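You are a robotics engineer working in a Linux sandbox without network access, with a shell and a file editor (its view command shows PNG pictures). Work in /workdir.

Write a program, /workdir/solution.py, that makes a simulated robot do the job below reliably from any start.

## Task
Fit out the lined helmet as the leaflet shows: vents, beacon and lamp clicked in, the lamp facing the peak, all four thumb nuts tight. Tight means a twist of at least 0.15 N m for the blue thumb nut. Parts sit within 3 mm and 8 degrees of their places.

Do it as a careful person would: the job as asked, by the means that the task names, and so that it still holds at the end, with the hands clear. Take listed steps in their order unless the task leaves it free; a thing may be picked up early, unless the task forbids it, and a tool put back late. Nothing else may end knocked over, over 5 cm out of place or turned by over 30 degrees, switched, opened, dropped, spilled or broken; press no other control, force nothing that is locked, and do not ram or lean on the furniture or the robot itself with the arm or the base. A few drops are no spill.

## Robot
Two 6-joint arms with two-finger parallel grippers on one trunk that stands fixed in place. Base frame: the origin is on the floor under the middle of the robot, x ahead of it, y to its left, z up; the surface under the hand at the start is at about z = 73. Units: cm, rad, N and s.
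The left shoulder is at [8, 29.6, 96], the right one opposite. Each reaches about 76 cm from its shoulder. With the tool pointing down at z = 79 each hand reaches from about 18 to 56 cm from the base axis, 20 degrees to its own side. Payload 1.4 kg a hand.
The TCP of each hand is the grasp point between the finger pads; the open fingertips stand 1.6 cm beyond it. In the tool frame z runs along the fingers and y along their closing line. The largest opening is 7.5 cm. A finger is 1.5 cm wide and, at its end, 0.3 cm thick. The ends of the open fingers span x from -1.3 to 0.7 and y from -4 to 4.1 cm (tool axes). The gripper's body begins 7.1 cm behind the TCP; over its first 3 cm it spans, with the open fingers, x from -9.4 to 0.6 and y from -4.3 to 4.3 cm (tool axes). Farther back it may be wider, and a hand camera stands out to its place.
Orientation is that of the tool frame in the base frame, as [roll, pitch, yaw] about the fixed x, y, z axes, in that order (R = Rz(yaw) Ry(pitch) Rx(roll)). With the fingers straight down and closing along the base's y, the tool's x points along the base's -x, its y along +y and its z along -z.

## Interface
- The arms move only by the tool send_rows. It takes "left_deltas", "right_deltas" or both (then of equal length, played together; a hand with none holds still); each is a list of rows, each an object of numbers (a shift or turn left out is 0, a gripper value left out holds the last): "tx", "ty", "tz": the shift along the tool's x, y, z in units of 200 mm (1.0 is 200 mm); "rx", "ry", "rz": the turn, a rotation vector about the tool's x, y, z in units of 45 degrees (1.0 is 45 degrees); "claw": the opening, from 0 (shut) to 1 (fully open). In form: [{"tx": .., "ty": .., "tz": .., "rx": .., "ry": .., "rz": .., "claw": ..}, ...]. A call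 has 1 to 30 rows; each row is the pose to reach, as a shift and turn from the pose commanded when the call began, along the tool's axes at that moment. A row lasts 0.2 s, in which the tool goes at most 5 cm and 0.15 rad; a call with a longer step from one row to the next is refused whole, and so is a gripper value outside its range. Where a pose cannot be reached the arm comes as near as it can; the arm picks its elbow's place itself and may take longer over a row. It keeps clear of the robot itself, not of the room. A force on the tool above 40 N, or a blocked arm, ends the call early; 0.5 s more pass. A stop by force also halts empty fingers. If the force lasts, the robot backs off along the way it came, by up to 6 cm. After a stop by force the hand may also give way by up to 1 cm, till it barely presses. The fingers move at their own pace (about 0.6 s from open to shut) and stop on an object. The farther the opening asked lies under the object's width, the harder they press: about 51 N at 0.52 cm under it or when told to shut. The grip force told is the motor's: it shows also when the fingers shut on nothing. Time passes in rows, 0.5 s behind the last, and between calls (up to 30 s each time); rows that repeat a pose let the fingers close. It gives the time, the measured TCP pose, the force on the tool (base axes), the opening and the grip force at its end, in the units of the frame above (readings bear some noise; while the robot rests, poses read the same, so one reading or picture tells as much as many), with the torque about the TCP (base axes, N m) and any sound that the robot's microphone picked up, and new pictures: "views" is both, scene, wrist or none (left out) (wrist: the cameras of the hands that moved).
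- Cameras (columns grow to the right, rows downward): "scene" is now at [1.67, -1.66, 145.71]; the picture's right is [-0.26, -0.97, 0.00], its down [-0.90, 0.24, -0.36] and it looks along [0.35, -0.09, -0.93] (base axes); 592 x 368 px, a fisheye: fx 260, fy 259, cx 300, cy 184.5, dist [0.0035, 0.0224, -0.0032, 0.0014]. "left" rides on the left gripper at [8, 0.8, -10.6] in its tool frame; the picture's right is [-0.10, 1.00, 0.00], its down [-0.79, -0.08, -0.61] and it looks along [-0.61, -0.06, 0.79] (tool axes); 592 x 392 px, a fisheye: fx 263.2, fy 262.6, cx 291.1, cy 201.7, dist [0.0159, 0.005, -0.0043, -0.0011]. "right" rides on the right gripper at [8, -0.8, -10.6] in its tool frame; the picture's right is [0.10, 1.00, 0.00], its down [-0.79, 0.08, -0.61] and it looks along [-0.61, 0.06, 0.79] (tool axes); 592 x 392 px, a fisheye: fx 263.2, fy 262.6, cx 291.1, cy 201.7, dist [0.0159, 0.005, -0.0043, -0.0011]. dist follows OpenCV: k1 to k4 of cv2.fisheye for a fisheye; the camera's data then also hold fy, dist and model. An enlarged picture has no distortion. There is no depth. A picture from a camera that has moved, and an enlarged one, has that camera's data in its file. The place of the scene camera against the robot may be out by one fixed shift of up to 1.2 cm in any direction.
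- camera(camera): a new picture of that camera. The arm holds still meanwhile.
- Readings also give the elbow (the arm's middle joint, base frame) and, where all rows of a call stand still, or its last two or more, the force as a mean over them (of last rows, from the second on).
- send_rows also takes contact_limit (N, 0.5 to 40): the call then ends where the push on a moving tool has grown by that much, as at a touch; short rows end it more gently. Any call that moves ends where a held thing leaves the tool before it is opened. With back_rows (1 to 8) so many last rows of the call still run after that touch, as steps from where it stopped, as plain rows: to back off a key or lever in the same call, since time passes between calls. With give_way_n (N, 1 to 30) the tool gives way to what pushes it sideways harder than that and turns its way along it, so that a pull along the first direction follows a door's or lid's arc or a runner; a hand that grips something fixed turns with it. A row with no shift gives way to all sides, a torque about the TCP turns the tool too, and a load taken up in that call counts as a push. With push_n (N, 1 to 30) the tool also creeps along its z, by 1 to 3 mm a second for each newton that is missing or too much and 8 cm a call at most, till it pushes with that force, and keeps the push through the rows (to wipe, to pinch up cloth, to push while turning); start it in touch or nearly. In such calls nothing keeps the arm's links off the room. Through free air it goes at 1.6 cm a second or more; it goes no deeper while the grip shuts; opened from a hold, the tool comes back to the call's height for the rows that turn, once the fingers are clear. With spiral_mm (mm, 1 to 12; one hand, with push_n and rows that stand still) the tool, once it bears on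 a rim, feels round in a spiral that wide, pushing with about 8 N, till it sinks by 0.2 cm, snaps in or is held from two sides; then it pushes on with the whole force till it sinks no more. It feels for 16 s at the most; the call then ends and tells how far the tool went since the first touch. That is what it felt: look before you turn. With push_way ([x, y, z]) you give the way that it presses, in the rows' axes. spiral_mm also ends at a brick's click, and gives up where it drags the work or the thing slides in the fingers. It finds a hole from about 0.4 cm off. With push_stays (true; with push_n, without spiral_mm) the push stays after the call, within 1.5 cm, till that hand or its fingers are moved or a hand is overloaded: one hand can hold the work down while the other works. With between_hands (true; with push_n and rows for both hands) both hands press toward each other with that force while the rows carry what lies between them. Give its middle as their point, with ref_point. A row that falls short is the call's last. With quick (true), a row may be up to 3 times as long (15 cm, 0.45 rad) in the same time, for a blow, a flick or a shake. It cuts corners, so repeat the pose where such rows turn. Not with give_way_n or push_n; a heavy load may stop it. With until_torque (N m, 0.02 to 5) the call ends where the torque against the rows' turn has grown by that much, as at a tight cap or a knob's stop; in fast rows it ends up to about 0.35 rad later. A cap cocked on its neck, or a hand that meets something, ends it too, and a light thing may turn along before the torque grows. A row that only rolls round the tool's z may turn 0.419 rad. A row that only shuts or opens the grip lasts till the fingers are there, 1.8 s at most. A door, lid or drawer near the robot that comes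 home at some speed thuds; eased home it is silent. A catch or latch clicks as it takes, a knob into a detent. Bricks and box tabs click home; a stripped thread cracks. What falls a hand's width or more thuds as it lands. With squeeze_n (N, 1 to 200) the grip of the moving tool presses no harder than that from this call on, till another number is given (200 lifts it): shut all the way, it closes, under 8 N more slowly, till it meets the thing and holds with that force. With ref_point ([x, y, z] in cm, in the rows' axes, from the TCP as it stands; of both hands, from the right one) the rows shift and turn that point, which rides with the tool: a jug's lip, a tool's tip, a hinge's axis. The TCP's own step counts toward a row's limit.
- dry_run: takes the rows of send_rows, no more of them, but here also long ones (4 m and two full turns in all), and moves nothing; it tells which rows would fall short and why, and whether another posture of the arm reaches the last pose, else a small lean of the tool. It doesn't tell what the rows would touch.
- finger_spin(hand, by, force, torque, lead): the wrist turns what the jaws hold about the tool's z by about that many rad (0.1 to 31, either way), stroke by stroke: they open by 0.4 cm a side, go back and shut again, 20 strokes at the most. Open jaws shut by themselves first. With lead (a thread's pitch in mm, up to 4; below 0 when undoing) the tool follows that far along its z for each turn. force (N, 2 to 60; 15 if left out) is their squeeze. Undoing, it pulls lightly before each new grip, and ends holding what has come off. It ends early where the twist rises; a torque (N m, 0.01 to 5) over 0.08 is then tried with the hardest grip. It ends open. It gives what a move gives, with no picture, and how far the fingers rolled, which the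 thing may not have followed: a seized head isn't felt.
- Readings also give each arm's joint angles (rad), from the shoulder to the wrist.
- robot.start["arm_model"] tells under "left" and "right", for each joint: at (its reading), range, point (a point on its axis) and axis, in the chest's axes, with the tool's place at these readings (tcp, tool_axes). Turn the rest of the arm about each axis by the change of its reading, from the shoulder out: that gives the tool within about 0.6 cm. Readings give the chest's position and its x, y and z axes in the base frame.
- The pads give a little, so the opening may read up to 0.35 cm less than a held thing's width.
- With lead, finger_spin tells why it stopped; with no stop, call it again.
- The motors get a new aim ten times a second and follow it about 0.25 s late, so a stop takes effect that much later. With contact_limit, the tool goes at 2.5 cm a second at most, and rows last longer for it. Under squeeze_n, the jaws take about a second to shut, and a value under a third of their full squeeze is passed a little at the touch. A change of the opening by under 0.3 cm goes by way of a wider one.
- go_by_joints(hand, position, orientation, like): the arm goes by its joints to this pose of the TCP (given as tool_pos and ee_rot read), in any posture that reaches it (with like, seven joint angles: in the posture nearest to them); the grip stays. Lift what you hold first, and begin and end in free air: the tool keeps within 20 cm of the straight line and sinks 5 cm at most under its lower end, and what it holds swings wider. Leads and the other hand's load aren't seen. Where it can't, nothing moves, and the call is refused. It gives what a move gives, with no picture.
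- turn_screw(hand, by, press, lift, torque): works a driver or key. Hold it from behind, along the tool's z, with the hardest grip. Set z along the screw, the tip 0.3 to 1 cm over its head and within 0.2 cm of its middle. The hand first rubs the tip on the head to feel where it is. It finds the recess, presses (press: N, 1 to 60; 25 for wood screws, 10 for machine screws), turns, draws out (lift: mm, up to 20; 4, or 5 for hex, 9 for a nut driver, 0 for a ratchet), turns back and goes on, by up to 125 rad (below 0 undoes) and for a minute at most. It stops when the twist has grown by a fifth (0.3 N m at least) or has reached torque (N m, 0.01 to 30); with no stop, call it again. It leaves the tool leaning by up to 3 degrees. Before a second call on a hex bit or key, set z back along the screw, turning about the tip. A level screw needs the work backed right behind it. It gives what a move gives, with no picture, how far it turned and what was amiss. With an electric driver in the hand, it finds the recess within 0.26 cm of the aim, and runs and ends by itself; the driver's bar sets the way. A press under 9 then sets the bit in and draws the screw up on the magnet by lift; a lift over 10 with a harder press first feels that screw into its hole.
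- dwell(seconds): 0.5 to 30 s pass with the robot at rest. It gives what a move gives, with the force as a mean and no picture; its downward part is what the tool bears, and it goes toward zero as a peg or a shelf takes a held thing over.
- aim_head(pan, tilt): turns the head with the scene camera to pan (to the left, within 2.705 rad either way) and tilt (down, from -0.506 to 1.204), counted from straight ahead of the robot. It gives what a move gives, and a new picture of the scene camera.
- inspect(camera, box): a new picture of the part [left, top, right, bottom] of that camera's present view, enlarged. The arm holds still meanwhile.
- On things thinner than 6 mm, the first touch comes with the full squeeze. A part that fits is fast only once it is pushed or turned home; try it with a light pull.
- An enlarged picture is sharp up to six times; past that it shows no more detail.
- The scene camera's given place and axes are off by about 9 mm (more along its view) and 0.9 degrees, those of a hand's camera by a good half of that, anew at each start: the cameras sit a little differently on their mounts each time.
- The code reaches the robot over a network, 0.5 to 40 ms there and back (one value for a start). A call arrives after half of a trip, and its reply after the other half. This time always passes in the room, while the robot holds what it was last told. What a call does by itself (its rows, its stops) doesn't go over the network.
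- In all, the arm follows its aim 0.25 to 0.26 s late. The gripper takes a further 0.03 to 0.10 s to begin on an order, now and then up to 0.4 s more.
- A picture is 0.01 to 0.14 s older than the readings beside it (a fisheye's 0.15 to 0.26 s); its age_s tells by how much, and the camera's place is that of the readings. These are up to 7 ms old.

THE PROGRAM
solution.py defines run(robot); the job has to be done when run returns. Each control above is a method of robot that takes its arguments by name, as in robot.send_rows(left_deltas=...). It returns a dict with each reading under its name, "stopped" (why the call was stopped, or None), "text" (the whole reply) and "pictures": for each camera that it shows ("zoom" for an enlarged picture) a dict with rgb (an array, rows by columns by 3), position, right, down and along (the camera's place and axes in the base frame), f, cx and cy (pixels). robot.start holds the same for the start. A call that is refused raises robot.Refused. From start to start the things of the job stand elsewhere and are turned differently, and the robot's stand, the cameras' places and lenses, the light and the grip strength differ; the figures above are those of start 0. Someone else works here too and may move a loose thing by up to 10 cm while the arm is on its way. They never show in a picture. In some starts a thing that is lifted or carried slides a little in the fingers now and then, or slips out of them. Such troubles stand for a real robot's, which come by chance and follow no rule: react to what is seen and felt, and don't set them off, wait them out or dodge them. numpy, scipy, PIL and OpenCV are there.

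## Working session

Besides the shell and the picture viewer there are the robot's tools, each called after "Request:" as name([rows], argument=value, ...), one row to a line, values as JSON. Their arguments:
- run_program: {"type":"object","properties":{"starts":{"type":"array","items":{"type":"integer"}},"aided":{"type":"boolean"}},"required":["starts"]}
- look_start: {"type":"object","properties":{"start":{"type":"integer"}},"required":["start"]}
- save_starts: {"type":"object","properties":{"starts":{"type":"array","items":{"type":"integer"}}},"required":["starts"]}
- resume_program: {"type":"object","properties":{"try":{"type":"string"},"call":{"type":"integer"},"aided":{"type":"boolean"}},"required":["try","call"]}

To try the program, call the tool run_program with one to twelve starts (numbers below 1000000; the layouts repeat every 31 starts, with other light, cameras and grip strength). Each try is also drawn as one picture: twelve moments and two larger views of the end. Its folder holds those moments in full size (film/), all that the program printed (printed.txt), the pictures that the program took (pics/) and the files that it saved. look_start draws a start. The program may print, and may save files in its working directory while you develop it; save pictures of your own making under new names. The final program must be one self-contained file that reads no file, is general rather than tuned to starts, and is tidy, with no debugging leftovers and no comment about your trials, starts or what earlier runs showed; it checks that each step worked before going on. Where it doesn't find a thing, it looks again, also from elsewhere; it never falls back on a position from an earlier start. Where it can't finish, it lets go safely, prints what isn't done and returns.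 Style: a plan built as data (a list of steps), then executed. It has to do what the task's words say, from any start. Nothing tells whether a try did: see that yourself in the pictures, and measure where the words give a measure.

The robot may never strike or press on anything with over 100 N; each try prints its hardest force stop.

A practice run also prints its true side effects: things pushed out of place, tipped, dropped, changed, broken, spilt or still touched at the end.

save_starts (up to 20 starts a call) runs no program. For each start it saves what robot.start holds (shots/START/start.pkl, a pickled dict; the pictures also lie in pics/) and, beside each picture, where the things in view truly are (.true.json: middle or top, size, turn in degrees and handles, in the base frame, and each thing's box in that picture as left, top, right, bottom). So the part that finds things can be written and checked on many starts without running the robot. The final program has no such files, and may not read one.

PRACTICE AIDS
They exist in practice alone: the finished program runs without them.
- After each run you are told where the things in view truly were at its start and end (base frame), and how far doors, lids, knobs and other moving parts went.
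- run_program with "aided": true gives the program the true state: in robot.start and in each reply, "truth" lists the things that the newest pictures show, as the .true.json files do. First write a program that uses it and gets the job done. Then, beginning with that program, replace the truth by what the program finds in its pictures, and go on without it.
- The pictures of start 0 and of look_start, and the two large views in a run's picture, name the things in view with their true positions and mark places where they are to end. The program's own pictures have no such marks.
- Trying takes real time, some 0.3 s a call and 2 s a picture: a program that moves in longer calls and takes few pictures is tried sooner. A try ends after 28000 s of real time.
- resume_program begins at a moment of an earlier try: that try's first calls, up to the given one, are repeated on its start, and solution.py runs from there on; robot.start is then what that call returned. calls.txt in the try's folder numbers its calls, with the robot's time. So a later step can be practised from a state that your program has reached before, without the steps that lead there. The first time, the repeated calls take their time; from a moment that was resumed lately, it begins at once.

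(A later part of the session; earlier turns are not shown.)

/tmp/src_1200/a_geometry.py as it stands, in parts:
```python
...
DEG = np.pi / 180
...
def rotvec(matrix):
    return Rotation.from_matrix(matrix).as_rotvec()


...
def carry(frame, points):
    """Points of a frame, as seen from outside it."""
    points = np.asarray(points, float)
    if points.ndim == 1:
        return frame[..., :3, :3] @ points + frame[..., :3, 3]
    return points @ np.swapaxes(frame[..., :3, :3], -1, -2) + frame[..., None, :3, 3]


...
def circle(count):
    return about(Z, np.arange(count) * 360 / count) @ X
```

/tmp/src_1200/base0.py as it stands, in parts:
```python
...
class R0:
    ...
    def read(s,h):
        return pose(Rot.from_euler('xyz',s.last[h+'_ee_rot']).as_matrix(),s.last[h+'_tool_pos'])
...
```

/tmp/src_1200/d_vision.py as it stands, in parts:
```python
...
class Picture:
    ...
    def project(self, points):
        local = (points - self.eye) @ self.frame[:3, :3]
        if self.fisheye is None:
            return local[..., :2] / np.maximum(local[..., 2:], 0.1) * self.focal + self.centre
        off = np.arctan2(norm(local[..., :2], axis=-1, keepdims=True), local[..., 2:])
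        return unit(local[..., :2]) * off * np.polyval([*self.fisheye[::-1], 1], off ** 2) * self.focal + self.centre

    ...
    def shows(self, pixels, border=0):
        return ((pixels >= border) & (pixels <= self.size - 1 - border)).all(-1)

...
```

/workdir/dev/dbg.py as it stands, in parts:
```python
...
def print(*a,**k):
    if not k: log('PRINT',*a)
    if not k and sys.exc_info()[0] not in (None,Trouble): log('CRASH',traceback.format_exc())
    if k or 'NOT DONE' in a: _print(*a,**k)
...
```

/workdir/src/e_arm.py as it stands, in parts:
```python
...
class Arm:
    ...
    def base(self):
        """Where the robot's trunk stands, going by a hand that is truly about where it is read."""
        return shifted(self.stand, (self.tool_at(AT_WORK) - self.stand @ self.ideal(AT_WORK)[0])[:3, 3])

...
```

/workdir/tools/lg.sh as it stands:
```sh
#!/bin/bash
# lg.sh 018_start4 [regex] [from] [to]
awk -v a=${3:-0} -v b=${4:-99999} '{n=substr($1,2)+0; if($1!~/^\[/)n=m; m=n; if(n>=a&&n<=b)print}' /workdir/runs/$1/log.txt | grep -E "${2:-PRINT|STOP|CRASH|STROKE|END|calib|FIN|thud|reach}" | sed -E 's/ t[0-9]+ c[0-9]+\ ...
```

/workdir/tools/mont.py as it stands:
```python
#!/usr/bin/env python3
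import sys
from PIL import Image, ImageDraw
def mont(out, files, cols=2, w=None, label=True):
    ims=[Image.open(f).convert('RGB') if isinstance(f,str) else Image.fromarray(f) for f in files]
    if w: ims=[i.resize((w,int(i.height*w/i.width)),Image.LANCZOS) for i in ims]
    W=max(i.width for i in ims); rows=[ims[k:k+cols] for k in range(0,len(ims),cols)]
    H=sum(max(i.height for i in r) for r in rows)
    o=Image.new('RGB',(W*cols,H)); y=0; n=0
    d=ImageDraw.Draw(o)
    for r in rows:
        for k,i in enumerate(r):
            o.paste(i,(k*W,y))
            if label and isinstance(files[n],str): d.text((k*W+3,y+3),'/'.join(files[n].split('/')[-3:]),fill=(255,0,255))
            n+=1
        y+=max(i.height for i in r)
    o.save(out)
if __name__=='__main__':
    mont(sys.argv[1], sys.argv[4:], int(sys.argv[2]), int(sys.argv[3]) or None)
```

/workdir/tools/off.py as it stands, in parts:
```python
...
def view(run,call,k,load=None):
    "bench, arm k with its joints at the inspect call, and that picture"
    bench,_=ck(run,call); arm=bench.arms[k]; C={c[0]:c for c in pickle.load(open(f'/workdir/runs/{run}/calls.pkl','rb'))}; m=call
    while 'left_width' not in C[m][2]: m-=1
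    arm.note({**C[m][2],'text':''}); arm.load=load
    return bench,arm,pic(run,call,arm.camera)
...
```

```bash
cd /workdir; W=150 tools/lg.sh 028_start229 . 235 380 | head -120
```

```text
[236] grip [2.9] {} 2.82
[237] grip [4.4] {} 4.43
[239] STEP click in the far rear vent
[239] PLAN vent [14.43 10.59 .96] tilt 0 yaw -2 left w2.6 cost 1.1 pitch 25->25 seat vent [5.2 3.2 14.4] tilt 0 yaw 0
[244] locate vent [14.53 10.49 1.01] tilt 0 yaw 11 sup .98 n168 o71
[244] learn left [14.43 10.59 .96] err [.1 -.11 .05] after [.08 -.08 .03] rms .059
[246] refit [.13 -.12 .03 -.01 -.09 .07] sup .97 n174 o72
[248] refit [-.07 .01 .01 .06 .09 -.02] sup .33 n178 o73
[250] refit [-.7 .42 .39 -.02 -.25 -.18] sup .28 n176 o74
[251] PRINT click in the far rear vent: the vent is not where it was
[257] helmet [.01 -.02 -.01 .02 .03 .12] sup .97 n340 o75
[257] still vent [5.23 -2.8 14.38] .5 .88 
[260] still vent [14.57 30.82 .96] .75 .94 
[260] still beacon [28.33 24.22 1.76] .75 .93 
[260] still beacon [28.33 24.22 1.76] .75 .93 
[260] still nut [-1.5 -39.14 1.95] .75 .98 
[260] still nut [-16.41 -16.65 1.95] .75 .95 
[260] still nut [-16.41 -16.65 1.95] .75 .96 
[260] still lamp [-17.06 24.99 3.1] .75 .96 
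[260] still peak [5.46 -27.22 2.68] .75 .97 
[260] still peak [5.46 -27.22 2.68] .75 .97 
[260] still rail [-5.53 -29.06 1.65] .75 .97 
[260] still rail [-5.53 -29.06 1.65] .75 .97 
[260] still vent [-16.38 19.99 2.16] .75 .55 GONE
[261] locate vent [14.55 10.61 .9] tilt 0 yaw 15 sup .99 n114 o76
[262] locate vent [4.99 9.94 15.18] tilt 17 yaw -2 sup .44 n124 o77
[263] locate vent [-16.36 20. 2.1] tilt 0 yaw 7 sup .98 n125 o78
[263] PLAN vent [14.5 10.61 .96] tilt 0 yaw 15 right w2.6 cost 2.8 pitch 25->25 seat vent [5.2 3.2 14.4] tilt 0 yaw 105
[267] locate vent [14.38 10.55 .66] tilt 1 yaw 28 sup .98 n165 o79
[267] learn right [14.5 10.61 .96] err [-.12 -.06 -.3] after [-.04 -.01 -.09] rms .057
[269] refit [.23 -.01 .09 0. .03 .07] sup .96 n175 o80
[271] refit [-.13 -.12 -.02 -.05 .1 .05] sup .92 n171 o81
[272] inch [.04 -.07 -.23] got [.31 .11 -.2]
[273] refit [-.01 .06 -.02 -.03 .11 .02] sup .93 n171 o82
[274] inch [-.3 -.11 -.04] got [-.56 -.15 -.33]
[275] refit [-.05 .12 .03 -.01 .07 .02] sup .86 n168 o83
[276] grip [0] {'squeeze': 12} 2.51
[277] grip [0] {} 2.42
[280] refit [-0. -0. -0. -0. 0. 0.] sup .08 n157 o84
[280] refit [-.16 .01 -.05 .27 -1.25 -.13] sup .96 n156 o85
[283] refit [-0. 0. -0. 0. 0. -0.] sup .97 n156 o86
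[283] refit [.01 0. -.02 .07 .06 -.04] sup .97 n156 o87
[285] helmet [-.08 .1 .03 .15 .12 .08] sup .91 n358 o88
[285] offset [-.01 .12 -1.18] F [1.4 -.3 1.7]
[286] inch [.05 .16 0.] got [.02 .17 -.06]
[287] helmet [-.02 .04 .02 .09 .14 .03] sup .91 n353 o89
[287] offset [-.05 -.01 -1.13] F [.2 0. .2]
[288] inch [-.1 -.07 -.7] got [.03 -.05 -.34]
[289] helmet [.1 -0. .03 .1 .05 .13] sup .92 n342 o90
[289] offset [.01 .05 -.79] F [-2.8 -2. 1.6]
[291] helmet [-.08 -.02 .01 .08 .14 -.1] sup .92 n342 o91
[291] offset [.01 .05 -.62] F [3.2 1.3 5.4]
[292] TEXT ['heard: snap']
[293] BEAR [.01 .05 -.62] got [.06 -.09 -.51 -.02 -.08 -.13] pitch 24 True
[295] grip [2.9] {} 2.82
[296] grip [4.4] {} 4.43
[298] STEP click in the near front vent
[298] PLAN vent [-16.38 19.99 2.16] tilt 0 yaw 7 right w2.6 cost .2 pitch -5->-5 seat vent [-5.2 -2.8 14.4] tilt 0 yaw -15
[302] locate vent [-16.59 20.12 2.22] tilt 0 yaw 6 sup .96 n236 o92
[302] learn right [-16.38 19.99 2.16] err [-.21 .13 .06] after [-.18 .09 .02] rms .06
[304] refit [0. 0. .06 .05 .05 .02] sup .93 n234 o93
[306] refit [.07 -.02 .01 0. .01 0.] sup .16 n235 o94
[308] refit [.06 -0. -.11 .11 .19 .07] sup .15 n234 o95
[309] PRINT click in the near front vent: the vent is not where it was
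[316] helmet [.1 -.12 -0. .02 0. -.12] sup .94 n405 o96
[316] still vent [5.25 -2.8 14.39] .5 .88 
[316] still vent [5.24 3.2 14.4] .5 .88 
[319] still vent [14.57 30.82 .96] .75 .94 
[319] still beacon [28.33 24.22 1.76] .75 .93 
[319] still beacon [28.33 24.22 1.76] .75 .93 
[319] still nut [-1.5 -39.14 1.95] .75 .97 
[319] still nut [-16.41 -16.65 1.95] .75 .95 
[319] still nut [-16.41 -16.65 1.95] .75 .96 
[319] still lamp [-17.06 24.99 3.1] .75 .96 
[319] still peak [5.46 -27.22 2.68] .75 .97 
[319] still peak [5.46 -27.22 2.68] .75 .97 
[319] still rail [-5.53 -29.06 1.65] .75 .97 
[319] still rail [-5.53 -29.06 1.65] .75 .97 
[320] locate vent [-16.36 20.01 2.08] tilt 0 yaw -10 sup .98 n125 o97
[320] PLAN vent [-16.38 20. 2.16] tilt 0 yaw -10 right w2.6 cost .7 pitch 0->-0 seat vent [-5.2 -2.8 14.4] tilt 0 yaw -105
[324] locate vent [-16.1 20.06 2.3] tilt 85 yaw 153 sup .48 n153 o98
[324] PLAN vent [-16.2 20.02 2.5] tilt 90 yaw 58 left w2.6 cost 5.5 pitch -5->-41 REST vent [-15. 32.5 2.34] tilt 54 yaw 134
[329] locate vent [-16.27 20.01 2.26] tilt 0 yaw 4 sup .97 n219 o99
[329] PLAN vent [-16.23 19.99 2.16] tilt 0 yaw -10 right w2.6 cost .5 pitch -0->-0 seat vent [-5.2 -2.8 14.4] tilt 0 yaw -105
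[334] locate vent [-16.38 20.15 2.27] tilt 1 yaw -7 sup .65 n223 o100
[336] refit [0. 0. 0. 0. 0. 0.] sup .00 n202 o101
[338] refit [0. 0. 0. 0. 0. 0.] sup .00 n202 o102
[339] PRINT click in the near front vent: the vent is not where it was
[345] helmet [-0. 0. -0. .02 0. 0.] sup .94 n405 o103
[345] still vent [5.25 -2.8 14.39] .5 .88 
[345] still vent [5.24 3.2 14.4] .5 .88 
[348] still vent [14.57 30.82 .96] .75 .94 
[348] still beacon [28.33 24.22 1.76] .75 .93 
[348] still beacon [28.33 24.22 1.76] .75 .93 
[348] still nut [-1.5 -39.14 1.95] .75 .97 
[348] still nut [-16.41 -16.65 1.95] .75 .95 
[348] still nut [-16.41 -16.65 1.95] .75 .96 
[348] still lamp [-17.06 24.99 3.1] .75 .96 
[348] still peak [5.46 -27.22 2.68] .75 .97 
[348] still peak [5.46 -27.22 2.68] .75 .97 
[348] still rail [-5.53 -29.06 1.65] .75 .97 
[348] still rail [-5.53 -29.06 1.65] .75 .97 
[349] locate vent [-16.36 20. 2.09] tilt 0 yaw -4 sup .98 n125 o104
[349] PLAN vent [-16.38 19.99 2.16] tilt 0 yaw -4 right w2.6 cost 1.1 pitch 0->-0 seat vent [-5.2 -2.8 14.4] tilt 0 yaw -165
[349] vantage [-.02 .01 .25 -.02 -.28 -.75]
[353] locate vent [-16.47 20.04 2.2] tilt 0 yaw -93 sup .99 n220 o105
[353] learn right [-16.38 19.99 2.16] err [-.09 .05 .04] after [-.07 .03 .02] rms .06
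[354] TEXT ["right hand out of reach, approached as far as the arm can: row 3 (row 3: the arm would meet the robot's body; short by .6 cm and .0 rad)"
[354] PRINT click in the near front vent: the right arm was stopped: out of reach
[361] helmet [-0. -0. -0. .02 0. -0.] sup .94 n405 o106
[361] still vent [5.25 -2.8 14.39] .5 .88 
[361] still vent [5.24 3.2 14.39] .5 .87 
[364] still vent [14.57 30.82 .96] .75 .94 
[364] still beacon [28.33 24.22 1.76] .75 .93 
[364] still beacon [28.33 24.22 1.76] .75 .93 
[364] still nut [-1.5 -39.14 1.95] .75 .97 
[364] still nut [-16.41 -16.65 1.95] .75 .95 
[364] still nut [-16.41 -16.65 1.95] .75 .96 
[364] still lamp [-17.06 24.99 3.1] .75 .96 
[364] still peak [5.46 -27.22 2.68] .75 .97 
```

```bash
cd /workdir/runs/028_start229; python3 ../../tools/mont.py /tmp/m.png 4 380 o072.jpg o073.jpg o074.jpg o092.jpg o093.jpg o094.jpg o095.jpg o098.jpg o099.jpg o100.jpg o101.jpg o105.jpg
```

```text
(no output)
```

View /tmp/m.png

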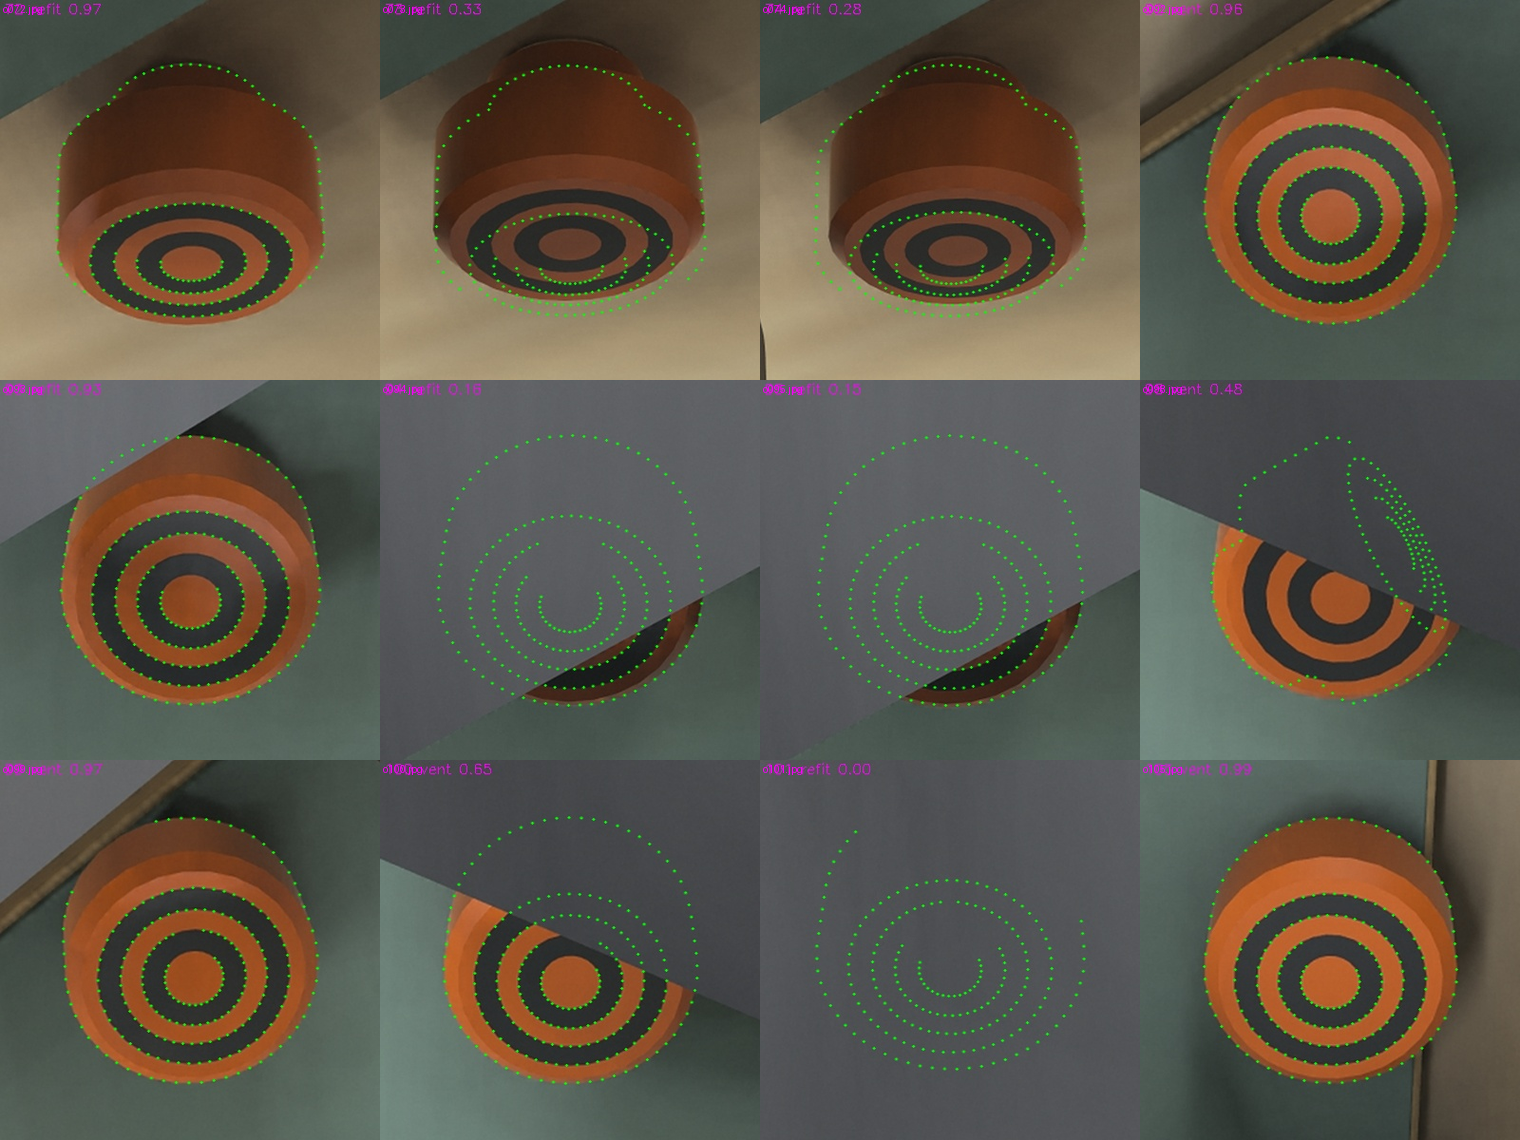

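```bash
cd /workdir; cat tools/off.py tools/hard.py; cat dev/dbg.py | head -150
```

```text
import sys,glob,pickle,time; sys.path.insert(0,'/workdir/tools')
exec(compile(''.join(open(f).read() for f in sorted(glob.glob('/workdir/src/[a-z]_*.py'))),'/workdir/solution.py','exec'))
from mont import mont
np.set_printoptions(suppress=True,precision=2,linewidth=200,legacy='1.25')
class Fake: start=pickle.load(open('/workdir/shots/0/start.pkl','rb'))
def restore(path,robot=None):
    K={k.name:k for k in (VENT,BEACON,NUT,LAMP,RAIL,PEAK)}
    class U(pickle.Unpickler):
        def persistent_load(s,n): return robot if n=='robot' else globals()[n[6:]] if n.startswith('class ') else K[n]
    return U(open(path,'rb')).load()[0]
def pit(T): return round(np.arctan2(-T[2,0],-T[2,2])/DEG)
import json,re
def pic(run,call,frame=np.eye(4)):
    C=[int(l.split()[0]) for l in open(f'/workdir/runs/{run}/calls.txt') if l.strip().endswith('inspect')]
    F=sorted(glob.glob(f'/workdir/runs/{run}/pics/*_zoom.png'),key=lambda f:int(f.split('/')[-1].split('_')[0])); assert len(C)==len(F),(len(C),len(F))
    f=F[C.index(call)]; d=json.load(open(f[:-3]+'json')); d['rgb']=cv2.imread(f)[...,::-1]; return Picture(d,frame)
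def cks(run): return sorted(int(re.findall(r'ck(\d+)',f)[0]) for f in glob.glob(f'/workdir/runs/{run}/ck*.pkl'))
def ck(run,call=0): return restore(f"/workdir/runs/{run}/ck{max([c for c in cks(run) if c<=call] or cks(run)[:1])}.pkl")

Arm.pops=[]; Arm.shunned=[]; Bench.misses=0
def view(run,call,k,load=None):
    "bench, arm k with its joints at the inspect call, and that picture"
    bench,_=ck(run,call); arm=bench.arms[k]; C={c[0]:c for c in pickle.load(open(f'/workdir/runs/{run}/calls.pkl','rb'))}; m=call
    while 'left_width' not in C[m][2]: m-=1
    arm.note({**C[m][2],'text':''}); arm.load=load
    return bench,arm,pic(run,call,arm.camera)
def dd(s): return np.r_[s[:3],s[3:]/DEG]
exec(open('/workdir/tools/off.py').read())
def up(k,x,y,z=0): return Thing(k,k.lying(np.eye(3),np.array([x,y,z])))
def cases():
    for s,t in [(1,up(VENT,16.5,7.6)),(2,up(VENT,16.9,3.9)),(2,up(NUT,15.5,-7.7)),(3,up(NUT,14.4,-0.8)),(7,up(VENT,15.07,4.7)),(9,BEACON),(12,up(VENT,13.9,-5.9)),(12,up(NUT,-19.8,-31.7)),(13,up(NUT,-20.8,-38.4)),(13,up(NUT,-20.3,-6.6)),(14,up(VENT,16.3,9.1)),(14,up(VENT,11.9,30.4,1.2)),(14,RAIL),(15,up(VENT,13.8,-4.1))]:
        b=restore(sorted(glob.glob(f'/workdir/runs/019_start{s}/ck*.pkl'))[0])[0]
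        if isinstance(t,Kind): t=b.lying_about(t)[0]
        b.loose=[o for o in b.loose if norm(o.middle-t.middle)>2 and o.middle[2]>0]+[t]; yield s,b,t
def seat_of(k): return [s.details[1] for s in PLAN[4:-1] if s.details[0] is k][0]
import time, pickle, traceback, sys
cv2.setNumThreads(1)
np.set_printoptions(suppress=True,precision=2,linewidth=200,legacy='1.25')
_LOG=open('log.txt','w'); _N=[0,0,0.]; _T0=time.process_time()
def log(*a): print(f'[{_N[1]} t{_N[2]:.0f} c{time.process_time()-_T0:.0f}]',*a,file=_LOG,flush=True)
_CALLS=[]; _ARMS=[]
class Spy:
    def __init__(s,r): s._r=r; s.start=r.start; s.Refused=r.Refused; s.last=r.start; s.truth=r.start.get('truth')
    def __getattr__(s,n):
        def f(**kw):
            x=getattr(s._r,n)(**kw); _N[1]+=1; _N[2]=x.get('t',_N[2]); s.last=x
            _CALLS.append((_N[1],n,{k:v for k,v in x.items() if k not in ('pictures','text','truth')},[a.aim for a in _ARMS],[a.load and a.load.kind.name for a in _ARMS]))
            if x.get('truth'): s.truth=x['truth']
            if x.get('stopped'): log('STOP',x['stopped'])
            extra=[l for l in x['text'].split('\n') if any(w in l.lower() for w in ('sound','click','thud','leant','crack','heard','reach','slid','slip'))]
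            if extra: log('TEXT',extra)
            return x
        return f
def overlay(p,shape,T,name,blockers=(),size=400):
    P,n,a,b,_f=outline(moved(shape,T),p,blockers)
    if len(P)<3: im=cv2.resize(p.rgb,(size,size))
    else:
        u=p.project(P); c=(u.min(0)+u.max(0))/2; k=size/(np.ptp(u,axis=0).max()*1.3+30)
        im=cv2.warpAffine(p.rgb,np.c_[np.eye(2)*k,size/2-k*c],(size,size),flags=cv2.INTER_CUBIC)
        for x in (u-c)*k+size/2: cv2.circle(im,tuple(int(v) for v in (x*8).round()),7,(0,255,0),-1,cv2.LINE_AA,3)
    cv2.putText(im,f'{_N[0]} {name}',(4,14),0,.5,(255,0,255),1); cv2.imwrite(f'o{_N[0]:03d}.jpg',im[:,:,::-1]); _N[0]+=1; return f'o{_N[0]-1}'
def wrap(name):
    def deco(g):
        if '.' in name: c,m=name.split('.'); c=globals()[c]; f=getattr(c,m); setattr(c,m,lambda *a,**k:g(f,*a,**k))
        else: f=globals()[name]; globals()[name]=lambda *a,**k:g(f,*a,**k)
    return deco
def desc(kind,T): return f"{kind.name} {carry(T,kind.middle)} tilt {angle(T[:3,2],Z)/DEG:.0f} yaw {np.arctan2(T[1,0],T[0,0])/DEG:.0f}"
def dd(s): return np.r_[s[:3],s[3:]/DEG]
@wrap('locate')
def _(f,kind,picture,point,search,blockers,*a):
    r=f(kind,picture,point,search,blockers,*a); log('locate',desc(kind,r.frame),f'sup {r.support:.2f} n{r.edges}',overlay(picture,kind.shape,r.frame,f'{kind.name} {r.support:.2f}',blockers)); return r
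@wrap('is_gone')
def _(f,thing,picture,blockers,least=.75):
    r=f(thing,picture,blockers,least)
    if in_sight(picture,thing,blockers): log(' still',thing.kind.name,thing.middle,least,round(Patch(picture, thing.kind, thing.middle, 0.5, blockers).match(thing.frame[:3, :3])[0],2),'GONE' if r else '')
    return r
@wrap('plan_shove')
def _(f,bench,thing,shifts,hands):
    r=f(bench,thing,shifts,hands); log('SHOVE?',desc(thing.kind,thing.frame),[(a.name[0],bool(l)) for a,l in hands],*[np.r_[s[:2],c] for c,s in shifts[:2]],*([r.arm.name,r.way*r.length,'z',r.tool[:3,2]] if r.cost<99 else []),f'cost {r.cost:.1f}'); return r
_SH=[0]
@wrap('shove')
def _(f,bench,thing,push,leeway):
    _SH[0]=(bench,thing)
    try: f(bench,thing,push,leeway)
    finally: _SH[0]=0
@wrap('Arm.glide')
def _(f,arm,goal,*a,**k):
    f(arm,goal,*a,**k)
    if _SH[0]:
        bench,thing=_SH[0]; log(' SHOVING',dd(step_between(goal,arm.tool)),'F',arm.wrench[:3],f's{_N[1]}')
        if SHOVE_PICS: n=_N[1]; cv2.imwrite(f's{n}.jpg',np.hstack([cv2.resize(c.look(ball(thing.middle,7)).rgb,(400,400)) for c in (arm,bench)])[...,::-1])
SHOVE_PICS=False
@wrap('search')
def _(f,bench,kinds=KIT):
    log('SEARCH',[k.name for k in kinds if bench.missing(k)]); return f(bench,kinds)
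@wrap('vantage')
def _(f,bench,arm,thing,tool,opening):
    r=f(bench,arm,thing,tool,opening)
    if r is tool or norm(r-tool)>1e-6: log(' vantage','NONE' if r is tool else dd(step_between(tool,r)))
    return r
@wrap('fetch')
def _(f,bench,*a):
    save((bench,_STEP[0])); return f(bench,*a)
_STEP=[0]
@wrap('seek_helmet')
def _(f,picture,guess,spread,blockers=()):
    r=f(picture,guess,spread,blockers); log('seek_helmet',dd(step_between(guess@pose(CROWN),r.frame@pose(CROWN))),f'sup {r.support:.2f} n{r.edges}',overlay(picture,HELMET,r.frame,f'helmet {r.support:.2f}',blockers)); return r
@wrap('Calibration.learn')
def _(f,c,seen,true):
    f(c,seen,true); r=c.misfit(c.errors)[39:].reshape(-1,3)*.1
    if len(seen): log('learn',c.arm.name,np.mean(true,0),'err',np.mean(seen,0)-np.mean(true,0),'after',r[-len(seen):].mean(0),'rms',r.std().round(3))
@wrap('plan_chain')
def _(f,bench,thing,*a,**k):
    r=f(bench,thing,*a,**k)
    if np.isinf(r.cost): log('PLAN none',desc(thing.kind,thing.frame)); return r
    T=thing.frame@r.grasp; U=r.target@r.grasp; pit=lambda T:np.arctan2(-T[2,0],-T[2,2])/DEG
    log('PLAN',desc(thing.kind,thing.frame),r.arm.name,f'w{r.width} cost {r.cost:.1f} pitch {pit(T):.0f}->{pit(U):.0f}','seat' if r.is_last else 'REST',desc(thing.kind,r.target)); return r
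@wrap('refit')
def _(f,thing,picture,spread,blockers,axes=np.eye(3),start=None):
    r=f(thing,picture,spread,blockers,axes,start); m=pose(thing.kind.middle); log(' refit',dd(np.kron(np.eye(2),axes.T)@step_between(thing.frame@m,r.frame@m)),f'sup {r.support:.2f} n{r.edges}',overlay(picture,thing.kind.shape,r.frame,f'refit {r.support:.2f}',blockers)); return r
@wrap('refind_helmet')
def _(f,picture,guess,fitted,spread,blockers=()):
    r=f(picture,guess,fitted,spread,blockers)
    log(' helmet',dd(step_between(guess@pose(CROWN),r.frame@pose(CROWN))),f'sup {r.support:.2f} n{r.edges}',overlay(picture,HELMET+[s for t in fitted for s in t.shape],r.frame,f'helmet {r.support:.2f}',blockers))
    return r
@wrap('offset')
def _(f,b,a,t):
    r=f(b,a,t); log(' offset',r,'F',a.wrench[:3]); return r
@wrap('Arm.inch')
def _(f,arm,point,shift,joints):
    p=carry(inv(arm.tool),point); r=f(arm,point,shift,joints); log(' inch',np.array(shift),'got',carry(arm.tool,p)-point); return r
@wrap('Arm.grip')
def _(f,arm,*a,**k):
    r=f(arm,*a,**k)
    if not _TW: log(' grip',np.round(a,1),k,arm.opening)
_TW=[]
@wrap('Arm.twist')
def _(f,arm):
    r=f(arm)
    if _TW[-1][0]!=_N[1]: _TW.append((_N[1],r,arm.side,arm.joints,arm.aim,arm.wrench,arm.opening))
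    return r
@wrap('measure')
def _(f,b,a,thing,*spread):
    r=f(b,a,thing,*spread); log('measure',thing.kind.name,r[0][:3,3],f'tilt {angle(r[0][:3,2],Z)/DEG:.0f}','tw',' '.join(f'{100*t[1]:.0f}' for t in _TW[measure.k:])); measure.k=len(_TW); return r
measure.k=0
@wrap('bear_down')
def _(f,arm,way,forces):
    t=arm.tool; f(arm,way,forces); log('BEAR',way,'got',dd(step_between(t,arm.tool)),'pitch',round(np.arctan2(-t[2,0],-t[2,2])/DEG),'snap' in arm.heard)
@wrap('plan_hold')
def _(f,*a):
    log('REPRESS'); return f(*a)
@wrap('plan_stroke')
def _(f,*a):
    arm,S=f(*a); log('STROKE',arm.name,(len(S)-1)*7.5,'pitch',round(np.arctan2(-S[0,2,0],-S[0,2,2])/DEG)); return arm,S
@wrap('tighten')
def _(f,*a):
    save((a[0],_STEP[0])); _TW.append((0,0)); measure.k=1
    try: f(*a)
    finally: log('END tw',' '.join(f'{100*t[1]:.0f}' for t in _TW[measure.k:])); pickle.dump(_TW[1:],open(f'tw{_N[1]}.pkl','wb')); _TW.clear()
@wrap('carry_out')
def _(f,bench,step,**k):
    n=[i for i,s in enumerate(PLAN) if s is step]; log('STEP',step.title)
    if n and n[0]>2: save((bench,n[0])); _STEP[0]=n[0]
    if step.skill.__name__=='calibrate': step.skill=calibrate
    if step.skill is fit_part and step.details[0] is NUT: step.details=(*step.details[:3],tighten)
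    return f(bench,step,**k)
_print=print
def print(*a,**k):
    if not k: log('PRINT',*a)
    if not k and sys.exc_info()[0] not in (None,Trouble): log('CRASH',traceback.format_exc())
    if k or 'NOT DONE' in a: _print(*a,**k)
RESUME=STOP=None
Arm.pops=[]; Arm.shunned=[]; Bench.misses=0
@wrap('run')
def _(f,robot):
    global Bench,PLAN
    robot=Spy(robot)
    try:
        b,n=restore(RESUME,robot) if RESUME else (Bench(robot),0); skip=PLAN[STOP or 99:]; _ARMS[:]=b.arms; due=PLAN[n:STOP]
        for _ in range(34):
            if not due: break
            if not carry_out(b,due[0],attempts=4):
                k=PLAN.index(due[0]); print('NOT DONE',due[0].title); skip+=[PLAN[j] for j in {9:[10,11,15],12:[13,14]}.get(k,[])+[k]]
                if k<3: break
                carry_out(b,Step("clear the hands",make_safe,()))
```

```bash
cd /workdir; cat src/d_vision.py; cat src/b_shapes.py
```

```text
# ---------------------------------------------------------------------------- pictures

def tone(rgb, colour):
    """How much pixels are of a colour: 0 to 1 for the hues, an open scale for the others."""
    red, green, blue = np.moveaxis(np.log(rgb + np.float32(10)), -1, 0)
    a, b = red - green, green - blue
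    return {
        "orange": lambda: ramp(a, 0.3, 0.45) * ramp(b - 0.3 * a, 0, 0.1),
        "red": lambda: ramp(a, 0.2, 0.5) * ramp(0.4 * a - b, -0.1, 0.1),
        "yellow": lambda: ramp(b - 0.7 * a, 0.35, 0.55) * ramp(a, 0.45, 0.35),
        "blue": lambda: ramp(-a - b, 0.2, 0.5),
        "green": lambda: ramp(-a, 0, 0.1) * ramp(b, -0.1, 0) * ramp(green, 3.9, 4.2),
        "white": lambda: (np.minimum(red, blue) - 2 * np.abs(b) + 2 * np.minimum(a, 0)) / 0.5,
        "bright": lambda: green / 0.6,
        "dark": lambda: np.maximum(np.maximum(red, green), blue) / -0.6,
    }[colour]()


class Picture:
    """A camera's picture with its lens and its pose."""

    def __init__(self, data, frame):
        self.rgb, self.frame = np.ascontiguousarray(data["rgb"], np.uint8), frame
        self.size = np.array(self.rgb.shape[1::-1])
        self.focal = np.array([data["f"], data.get("fy", data["f"])])
        self.centre = np.array([data["cx"], data["cy"]]) - 0.5
        self.fisheye = data.get("dist")

    @property
    def eye(self):
        return self.frame[:3, 3]

    def project(self, points):
        local = (points - self.eye) @ self.frame[:3, :3]
        if self.fisheye is None:
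            return local[..., :2] / np.maximum(local[..., 2:], 0.1) * self.focal + self.centre
        off = np.arctan2(norm(local[..., :2], axis=-1, keepdims=True), local[..., 2:])
        return unit(local[..., :2]) * off * np.polyval([*self.fisheye[::-1], 1], off ** 2) * self.focal + self.centre

    def rays(self, pixels):
        """The ways in which pixels of an enlarged picture look."""
        flat = (pixels - self.centre) / self.focal
        return unit(flat @ self.frame[:3, :2].T + self.frame[:3, 2])

    def shows(self, pixels, border=0):
        return ((pixels >= border) & (pixels <= self.size - 1 - border)).all(-1)

    def scale(self, point):
        """Pixels to a centimetre at a point."""
        return self.focal[0] / max((point - self.eye) @ self.frame[:3, 2], 1)

    def sample(self, pixels, blur):
        image = cv2.GaussianBlur(self.rgb.astype(np.float32), (0, 0), blur)
        return cv2.remap(image, pixels.astype(np.float32), None, cv2.INTER_LINEAR, borderMode=cv2.BORDER_REPLICATE)


def outline(shape, picture, blockers):
    """Points on the edges between colours that a picture should show of a shape.

    Gives the points, their outward normals in the picture, the colours within and without, and which may be faint.
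    """
    points, normals, owners, faint = [np.zeros((0, 3))], [np.zeros((0, 2))], [], []
    for number, solid in enumerate(shape):
        pixels = picture.project(solid.points)
        if solid.colour is None or not picture.shows(pixels).any():
            continue
        long, short = np.linalg.svd(pixels - pixels.mean(0), compute_uv=False)
        ring = cv2.convexHull(pixels.astype(np.float32), returnPoints=False)[:, 0]
        ring = np.r_[ring, ring[0]]
        sides = np.diff(pixels[ring], axis=0)
        walked = np.r_[0, np.cumsum(norm(sides, axis=1))]
        count = int(np.clip(2.5 * np.sqrt(walked[-1]), 8, 80))
        side, share = np.divmod(np.interp((np.arange(count) + 0.5) / count * walked[-1], walked, range(len(ring))), 1)
        side, share = side.astype(int), share[:, None]
        points.append(solid.points[ring[side]] * (1 - share) + solid.points[ring[side + 1]] * share)
        normals.append(unit(sides[side, ::-1] * (1, -1)))
        owners += [number] * count
        faint += [solid.is_glossy and short < 0.3 * long] * count
    points, normals, solids = np.concatenate(points), np.concatenate(normals), [*shape, *blockers]
    pixels = picture.project(points)
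    first, depth = first_hits(solids, picture.eye, picture.rays(np.r_[pixels - 0.3 * normals, pixels + normals]))
    (inner, outer), beside = first.reshape(2, -1), depth[len(points):]
    colours = np.array([solid.colour or "" for solid in solids] + [""])
    keep = (inner == owners) & (colours[inner] != colours[outer]) & picture.shows(pixels, 3)
    keep &= beside > norm(points - picture.eye, axis=1) - 0.5
    return points[keep], normals[keep], colours[inner[keep]], colours[outer[keep]], np.array(faint, bool)[keep]


def find_edges(picture, pixels, normals, inner, outer, reach, stride):
    """How far along each normal the picture changes from the inner colour to the outer, and how clearly."""
    count = int(reach / stride) + 5
    steps = np.arange(-count, count + 1) * stride
    strips = picture.sample(pixels[:, None] + normals[:, None] * steps[:, None], blur=0.3 + 0.8 * stride)
    fall = np.zeros((len(pixels), len(steps) - 8))
    for colours, sign in ((inner, 1), (outer, -1)):
        for colour in set(" ".join(colours).split()):
            rows = np.char.find(colours, colour) >= 0
            shade = tone(strips[rows], colour)
            fall[rows] = np.maximum(fall[rows], sign * (shade[:, :-8] - shade[:, 8:]))
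    steps = steps[4:-4]
    contrast = norm(strips[:, 6:-2] - strips[:, 2:-6], axis=2)
    clarity = np.sqrt(contrast) * np.minimum(fall, 0.5)
    best = (clarity * np.exp(-0.7 * (steps / reach) ** 2))[:, 1:-1].argmax(1) + 1
    rows = np.arange(len(best))
    before, top, after = (contrast[rows, best + k] for k in (-1, 0, 1))
    fraction = np.clip((after - before) / np.maximum(2 * top - before - after, 1e-3) / 2, -1, 1)
    return steps[best] + fraction * stride, ramp(clarity[rows, best], 0.3, 1.6)


@dataclass
class Fit:
    """A pose found in a picture, the share of its edges that this bears out, and how many were looked for."""
    frame: np.ndarray
    support: float
    edges: int


def fit_edges(shape, guess, picture, spread, axes=np.eye(3), blockers=(), reaches=(0.3, 0.2, 0.1, 0.05), start=None):
    """Pulls a shape onto its edges in a picture.

    The spread tells how far the pose may be from the guess, along and about the given axes. The glossy red
    dome mirrors what is behind it and so looks smaller than it is: by how much is a seventh unknown.
    """
    prior = block_diag(axes.T, axes.T, 1) / np.r_[spread, 0.06][:, None]
    frame = guess if start is None else start
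    for reach in reaches:
        points, normals, inner, outer, faint = outline(moved(shape, frame), picture, blockers)
        if (~faint).sum() < 8:
            return Fit(frame, 0, 0)
        pixels, scale = picture.project(points), picture.scale(points.mean(0))
        gap, weight = find_edges(picture, pixels, normals, inner, outer, max(2.5, reach * scale),
                                 max(0.5, 0.012 * scale))
        trials = picture.project(carry(nudged(frame, 1e-4 * np.eye(6)) @ inv(frame), points))
        slope = np.c_[((trials - pixels) * normals).sum(2).T / 1e-4 / scale, inner == "red"]
        gap, noise = gap / scale, np.hypot(0.012, 0.45 / scale)
        step, pull = np.zeros(7), prior[:, :6] @ step_between(frame, guess)
        for width in (1, 0.5, 0.25, 0.25, 0.25):
            trust = weight / (1 + ((gap - slope @ step) / np.maximum(width * reach, 1.5 * noise)) ** 2) ** 2
            trust = slope.T * trust * min(1, 40 / len(gap)) / noise ** 2
            step = np.linalg.solve(trust @ slope + prior.T @ prior, trust @ gap + prior.T @ pull)
        frame, borne = nudged(frame, step[:6]), weight * np.exp(-((gap - slope @ step) / (3 * noise)) ** 2)
    return Fit(frame, max(borne.mean(), borne[~faint].mean()), len(borne))


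def likeness(shape, picture, blockers):
    """The share of what a picture shows within a shape that its colours and the slopes of its faces explain."""
    corners = picture.project(np.concatenate([solid.points for solid in shape]))
    stride = np.ptp(corners, axis=0).max() / 46
    pixels = corners.min(0) + stride * (np.moveaxis(np.indices((50, 50))[::-1], 0, -1) - 1.5)
    rays = picture.rays(pixels).reshape(-1, 3)
    first, depth = first_hits([*shape, *blockers], picture.eye, rays)
    colours = sorted({solid.colour or "" for solid in shape})
    terms = np.zeros((len(rays), len(colours), 4), np.float32)
    for number, solid in enumerate(shape):
        hit = first == number
        faces = (picture.eye + rays[hit] * depth[hit, None]) @ solid.faces[:, :3].T + solid.faces[:, 3]
        terms[hit, colours.index(solid.colour or "")] = np.c_[solid.faces[faces.argmax(1), :3], np.ones(hit.sum())]
    inside = terms[..., 3].sum(1).reshape(50, 50) * picture.shows(pixels)
    inside = cv2.GaussianBlur(inside, (0, 0), 1) > 0.97
    if inside.sum() < 60:
        return 0
    terms = cv2.GaussianBlur(terms.reshape(50, 50, -1), (0, 0), np.hypot(0.8, 1.3 / stride))[inside]
    shades = np.sqrt(picture.sample(pixels, blur=0.9 * stride)[inside])
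    rest = shades - terms @ np.linalg.solve(terms.T @ terms + 0.1 * np.eye(terms.shape[1]), terms.T @ shades)
    return 1 - rest.var(0).sum() / (shades.var(0).sum() + 1e-3)


class Patch:
    """The colours round a point of a picture, seen square on, for matching drawings of a part."""

    def __init__(self, picture, kind, point, search, blockers):
        self.kind, self.eye, self.point = kind, picture.eye, point
        along = unit(point - self.eye)
        right = unit(np.cross(picture.frame[:3, 1], along))
        self.axes, self.range = np.c_[right, np.cross(along, right), along], norm(point - self.eye)
        self.scale = 22 / kind.radius
        self.margin = int(search * self.scale) + 1
        grid = np.moveaxis(np.indices([57 + 2 * self.margin] * 2)[::-1], 0, -1) - 28 - self.margin
        places = point + grid / self.scale @ self.axes[:, :2].T
        rgb = picture.sample(picture.project(places), blur=max(0.5, 0.4 * picture.scale(point) / self.scale))
        depth = first_hits(blockers, self.eye, unit(places - self.eye).reshape(-1, 3))[1].reshape(grid.shape[:2])
        self.seen = (picture.shows(picture.project(places)) & (depth > self.range - 1.5)).astype(np.float32)
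        main, dark = tone(rgb, kind.colour), tone(rgb, "dark")
        if kind.colour == "white":
            main -= np.median(main)
            main = ramp(main, 0, np.clip(np.percentile(main, 98), 0.01, 1.3))
        main = cv2.morphologyEx(main, cv2.MORPH_CLOSE, np.ones([int(0.25 * self.scale) * 2 + 1] * 2, np.uint8))
        dark = ramp(dark - np.percentile(dark, 30), 0.4, 1.4) * (1 - main)
        self.image = np.dstack([main, 0.5 * dark]).astype(np.float32) * self.seen[..., None]
        self.energy = np.dstack([(self.image ** 2).sum(2), self.seen])

    def draw(self, turn):
        """The part in its main colour and dark. Solids on the far side of the first go under it."""
        shape, image = self.kind.shape, np.zeros((171, 171, 2), np.uint8)
        eye = np.r_[(self.eye - self.point) @ turn + self.kind.middle, 1]
        for number in np.argsort(np.arange(len(shape)) * np.sign(self.kind.partings @ eye)):
            if shape[number].is_mark and self.kind.is_round:
                continue
            local = (shape[number].points - self.kind.middle) @ (turn.T @ self.axes)
            pixels = local[:, :2] * (3 * self.scale * self.range / (self.range + local[:, 2:])) + 85.5
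            colour = shape[number].colour or ""
            ink = 200 * (self.kind.colour in colour), 100 * (colour == "dark")
            cv2.fillConvexPoly(image, cv2.convexHull(pixels.astype(np.int32)), ink)
        return cv2.resize(image, (57, 57), interpolation=cv2.INTER_AREA).astype(np.float32) / 200

    def match(self, turn):
        """How well the part, turned so, matches at best, and the ray on which its middle then lies."""
        drawing = self.draw(turn)
        scores = cv2.matchTemplate(self.image, drawing, cv2.TM_CCORR)
        halo = cv2.dilate(drawing.max(2), np.ones((9, 9), np.uint8)) > 0.2
        own = (drawing ** 2).sum(2)
        energy = cv2.matchTemplate(self.energy, np.dstack([halo, 0.95 * own]), cv2.TM_CCORR)
        _, score, _, where = cv2.minMaxLoc(2 * scores / (energy + 0.05 * own.sum() + 1))
        return score, unit(self.point + self.axes[:, :2] @ (np.array(where) - self.margin) / self.scale - self.eye)

    def climb(self, turn, axes):
        """Turns the part about some axes while that makes the match better."""
        best = self.match(turn)
        for degrees, axis in product((6, 3), axes):
            for sign in (1, -1):
                trial = about(axis, sign * degrees) @ turn
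                result = self.match(trial)
                if result[0] > best[0]:
                    turn, best = trial, result
                    break
        return turn, *best


# ---------------------------------------------------------------------------- shapes

class Solid:
    """A convex piece of a thing. One without a colour only hides what lies behind it."""

    def __init__(self, colour, points):
        hull = ConvexHull(points)
        self.colour, self.points = colour, hull.points[hull.vertices]
        self.faces = np.unique(hull.equations.round(5), axis=0)
        self.bounds = self.points.min(0), self.points.max(0)
        self.is_mark, self.is_glossy = hull.volume < 0.02 * hull.area, False

    def moved(self, frame):
        other = copy.copy(self)
        other.points, other.faces = carry(frame, self.points), self.faces @ inv(frame)
        other.bounds = other.points.min(0), other.points.max(0)
        return other


def moved(shape, frame):
    return [solid.moved(frame) for solid in shape]


def lathe(colour, *profile, at=(0, 0, 0)):
    """A round solid through pairs of radius and height."""
    return Solid(colour, np.concatenate([circle(36) * r + Z * z + at for r, z in profile]))


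def box(*spans, colour=None):
    return Solid(colour, np.array(list(product(*spans)), float))


def slab(colour, half_x, half_y, low, high, corner, at=(0, 0, 0)):
    """A box with rounded upright edges."""
    rim = about(Z, np.arange(7.5, 360, 15)) @ X
    rim = rim * corner + np.sign(rim) * (half_x - corner, half_y - corner, 0) + at
    return Solid(colour, np.r_[rim + Z * low, rim + Z * high])


def cushion(colour, half, corner, at):
    """A box with all edges rounded."""
    ball = unit(np.array([way for way in product((-1, -1e-3, 1e-3, 1), repeat=3) if norm(way) > 0.5]))
    return Solid(colour, ball * corner + np.sign(ball) * (np.array(half) - corner) + at)


def discs(at, *rings, way=1):
    """Flat round marks on a face, as pairs of colour and radius from the outside in."""
    return [lathe(colour, (r, 0), (r, way * 0.003 * (k + 1)), at=at) for k, (colour, r) in enumerate(rings)]


def glossy(marks):
    """Marks that may be lost in the sheen of their face when it is seen at a low angle."""
    for mark in marks:
        mark.is_glossy = True
    return marks


def first_hits(shape, eye, rays):
    """For each unit ray the number of the first solid that it meets (-1 for none), and how far off."""
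    first, depth = np.full(len(rays), -1), np.full(len(rays), np.inf)
    for number, solid in enumerate(shape):
        sights = unit(solid.points - eye)
        middle = sights.mean(0)
        near = np.flatnonzero(rays @ middle >= (sights @ middle).min())
        if not len(near):
            continue
        slope = rays[near] @ solid.faces[:, :3].T + 1e-12
        reach = -(solid.faces[:, :3] @ eye + solid.faces[:, 3]) / slope
        enter, leave = np.where(slope < 0, reach, 0).max(1), np.where(slope > 0, reach, np.inf).min(1)
        hit = (enter < leave) & (enter < depth[near])
        first[near[hit]], depth[near[hit]] = number, enter[hit]
    return first, depth


def clearances(shape, points, radii, enough=4.0):
    """How far balls stay from a shape, up to what is enough."""
    flat, sizes = points.reshape(-1, 3), np.broadcast_to(radii, points.shape[:-1]).ravel()
    least = np.full(len(flat), enough, float)
    lows, highs = (np.ascontiguousarray(flat.T) + sign * (sizes + enough) for sign in (-1, 1))
    lowest, highest = lows.min(1, initial=np.inf), highs.max(1, initial=-np.inf)
    for solid in shape:
        low, high = solid.bounds
        if solid.is_mark or (high < lowest).any() or (low > highest).any():
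            continue
        near = np.flatnonzero(((lows < high[:, None]) & (highs > low[:, None])).all(0))
        for first in range(0, len(near), 4000):
            some = near[first:first + 4000]
            away = (solid.faces[:, :3] @ flat[some].T + solid.faces[:, 3:]).max(0)
            beyond = norm(flat[some] - flat[some].clip(low, high), axis=1)
            least[some] = np.minimum(least[some], np.where(away > 0, np.maximum(away, beyond), away) - sizes[some])
    return least.reshape(points.shape[:-1])
```

```bash
cd /workdir; cat > /tmp/s1.py <<'E'
exec(open('/workdir/tools/off.py').read())
ims=[]
for run,call,k in [('028_start229',304,1),('028_start229',306,1),('028_start229',324,1),('028_start229',329,0),('028_start229',334,1)]:
    bench,arm,p=view(run,call,k)
    im=p.rgb.copy()
    print(call,'eye',p.eye,'stand',bench.stand[:3,3],'base',arm.base[:3,3],'astand',arm.stand[:3,3],'rot',rotvec(bench.stand[:3,:3])/DEG,rotvec(arm.stand[:3,:3])/DEG)
    for F,c in ((bench.stand,(255,0,0)),(arm.base,(0,255,0)),(arm.stand,(0,0,255))):
        for z in (85.8,):
            P=carry(F,np.array([(16,y,z) for y in np.linspace(-46,46,2000)]))
            P=P[(P-p.eye)@p.frame[:3,2]>0.3]
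            for u in p.project(P):
                if p.shows(u): cv2.circle(im,tuple(int(v) for v in u),1,c,-1)
    cv2.imwrite(f'/tmp/e{call}.png',im[...,::-1]); ims.append(f'/tmp/e{call}.png')
E
python3 /tmp/s1.py; python3 tools/mont.py /tmp/m.png 3 450 /tmp/e304.png /tmp/e306.png /tmp/e324.png /tmp/e329.png /tmp/e334.png; grep -i -m5 helmet runs/028_start229/*.txt | head; ls runs/028_start229 | grep -v -e jpg -e pkl
```

```text
304 eye [-22.72  23.98  17.03] stand [-36.18   8.85 -75.68] base [-36.23   9.26 -73.5 ] astand [-36.11   9.32 -73.28] rot [0.   0.   1.18] [-0.18 -1.18  1.18]
306 eye [-22.61  24.14  15.37] stand [-36.18   8.85 -75.68] base [-36.23   9.26 -73.5 ] astand [-36.11   9.32 -73.28] rot [0.   0.   1.18] [-0.18 -1.18  1.18]
324 eye [-23.9   16.42  18.53] stand [-36.18   8.85 -75.68] base [-36.06   9.25 -73.54] astand [-35.88   9.33 -73.29] rot [0.   0.   1.18] [-0.17 -1.31  1.18]
329 eye [-22.99  23.61  19.18] stand [-36.18   8.85 -75.68] base [-35.74   9.55 -73.01] astand [-35.22  10.12 -73.34] rot [0.   0.   1.18] [ 0.04 -0.65  1.18]
334 eye [-23.75  16.48  18.58] stand [-36.18   8.85 -75.68] base [-36.06   9.25 -73.54] astand [-35.88   9.33 -73.29] rot [0.   0.   1.18] [-0.17 -1.31  1.18]
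runs/028_start229/log.txt:[0 t0 c0] STEP find the helmet and the parts
runs/028_start229/log.txt:[8 t8 c1] seek_helmet [-0.47 -0.17  0.88  0.3  -0.6   0.24] sup 0.98 n275 o0
runs/028_start229/log.txt:[44 t41 c23] seek_helmet [ 1.89 -1.19 -2.14 -0.37 -1.88 -0.56] sup 0.97 n255 o24
runs/028_start229/log.txt:[47 t48 c23] seek_helmet [ 0.33 -0.13 -0.43  0.37 -0.81  0.58] sup 0.96 n283 o25
runs/028_start229/log.txt:[50 t52 c24] seek_helmet [-0.24  0.04 -0.07  0.09  0.25 -0.33] sup 0.98 n295 o26
calls.txt
film
film.png
log.txt
pics
printed.txt
solution.py
```

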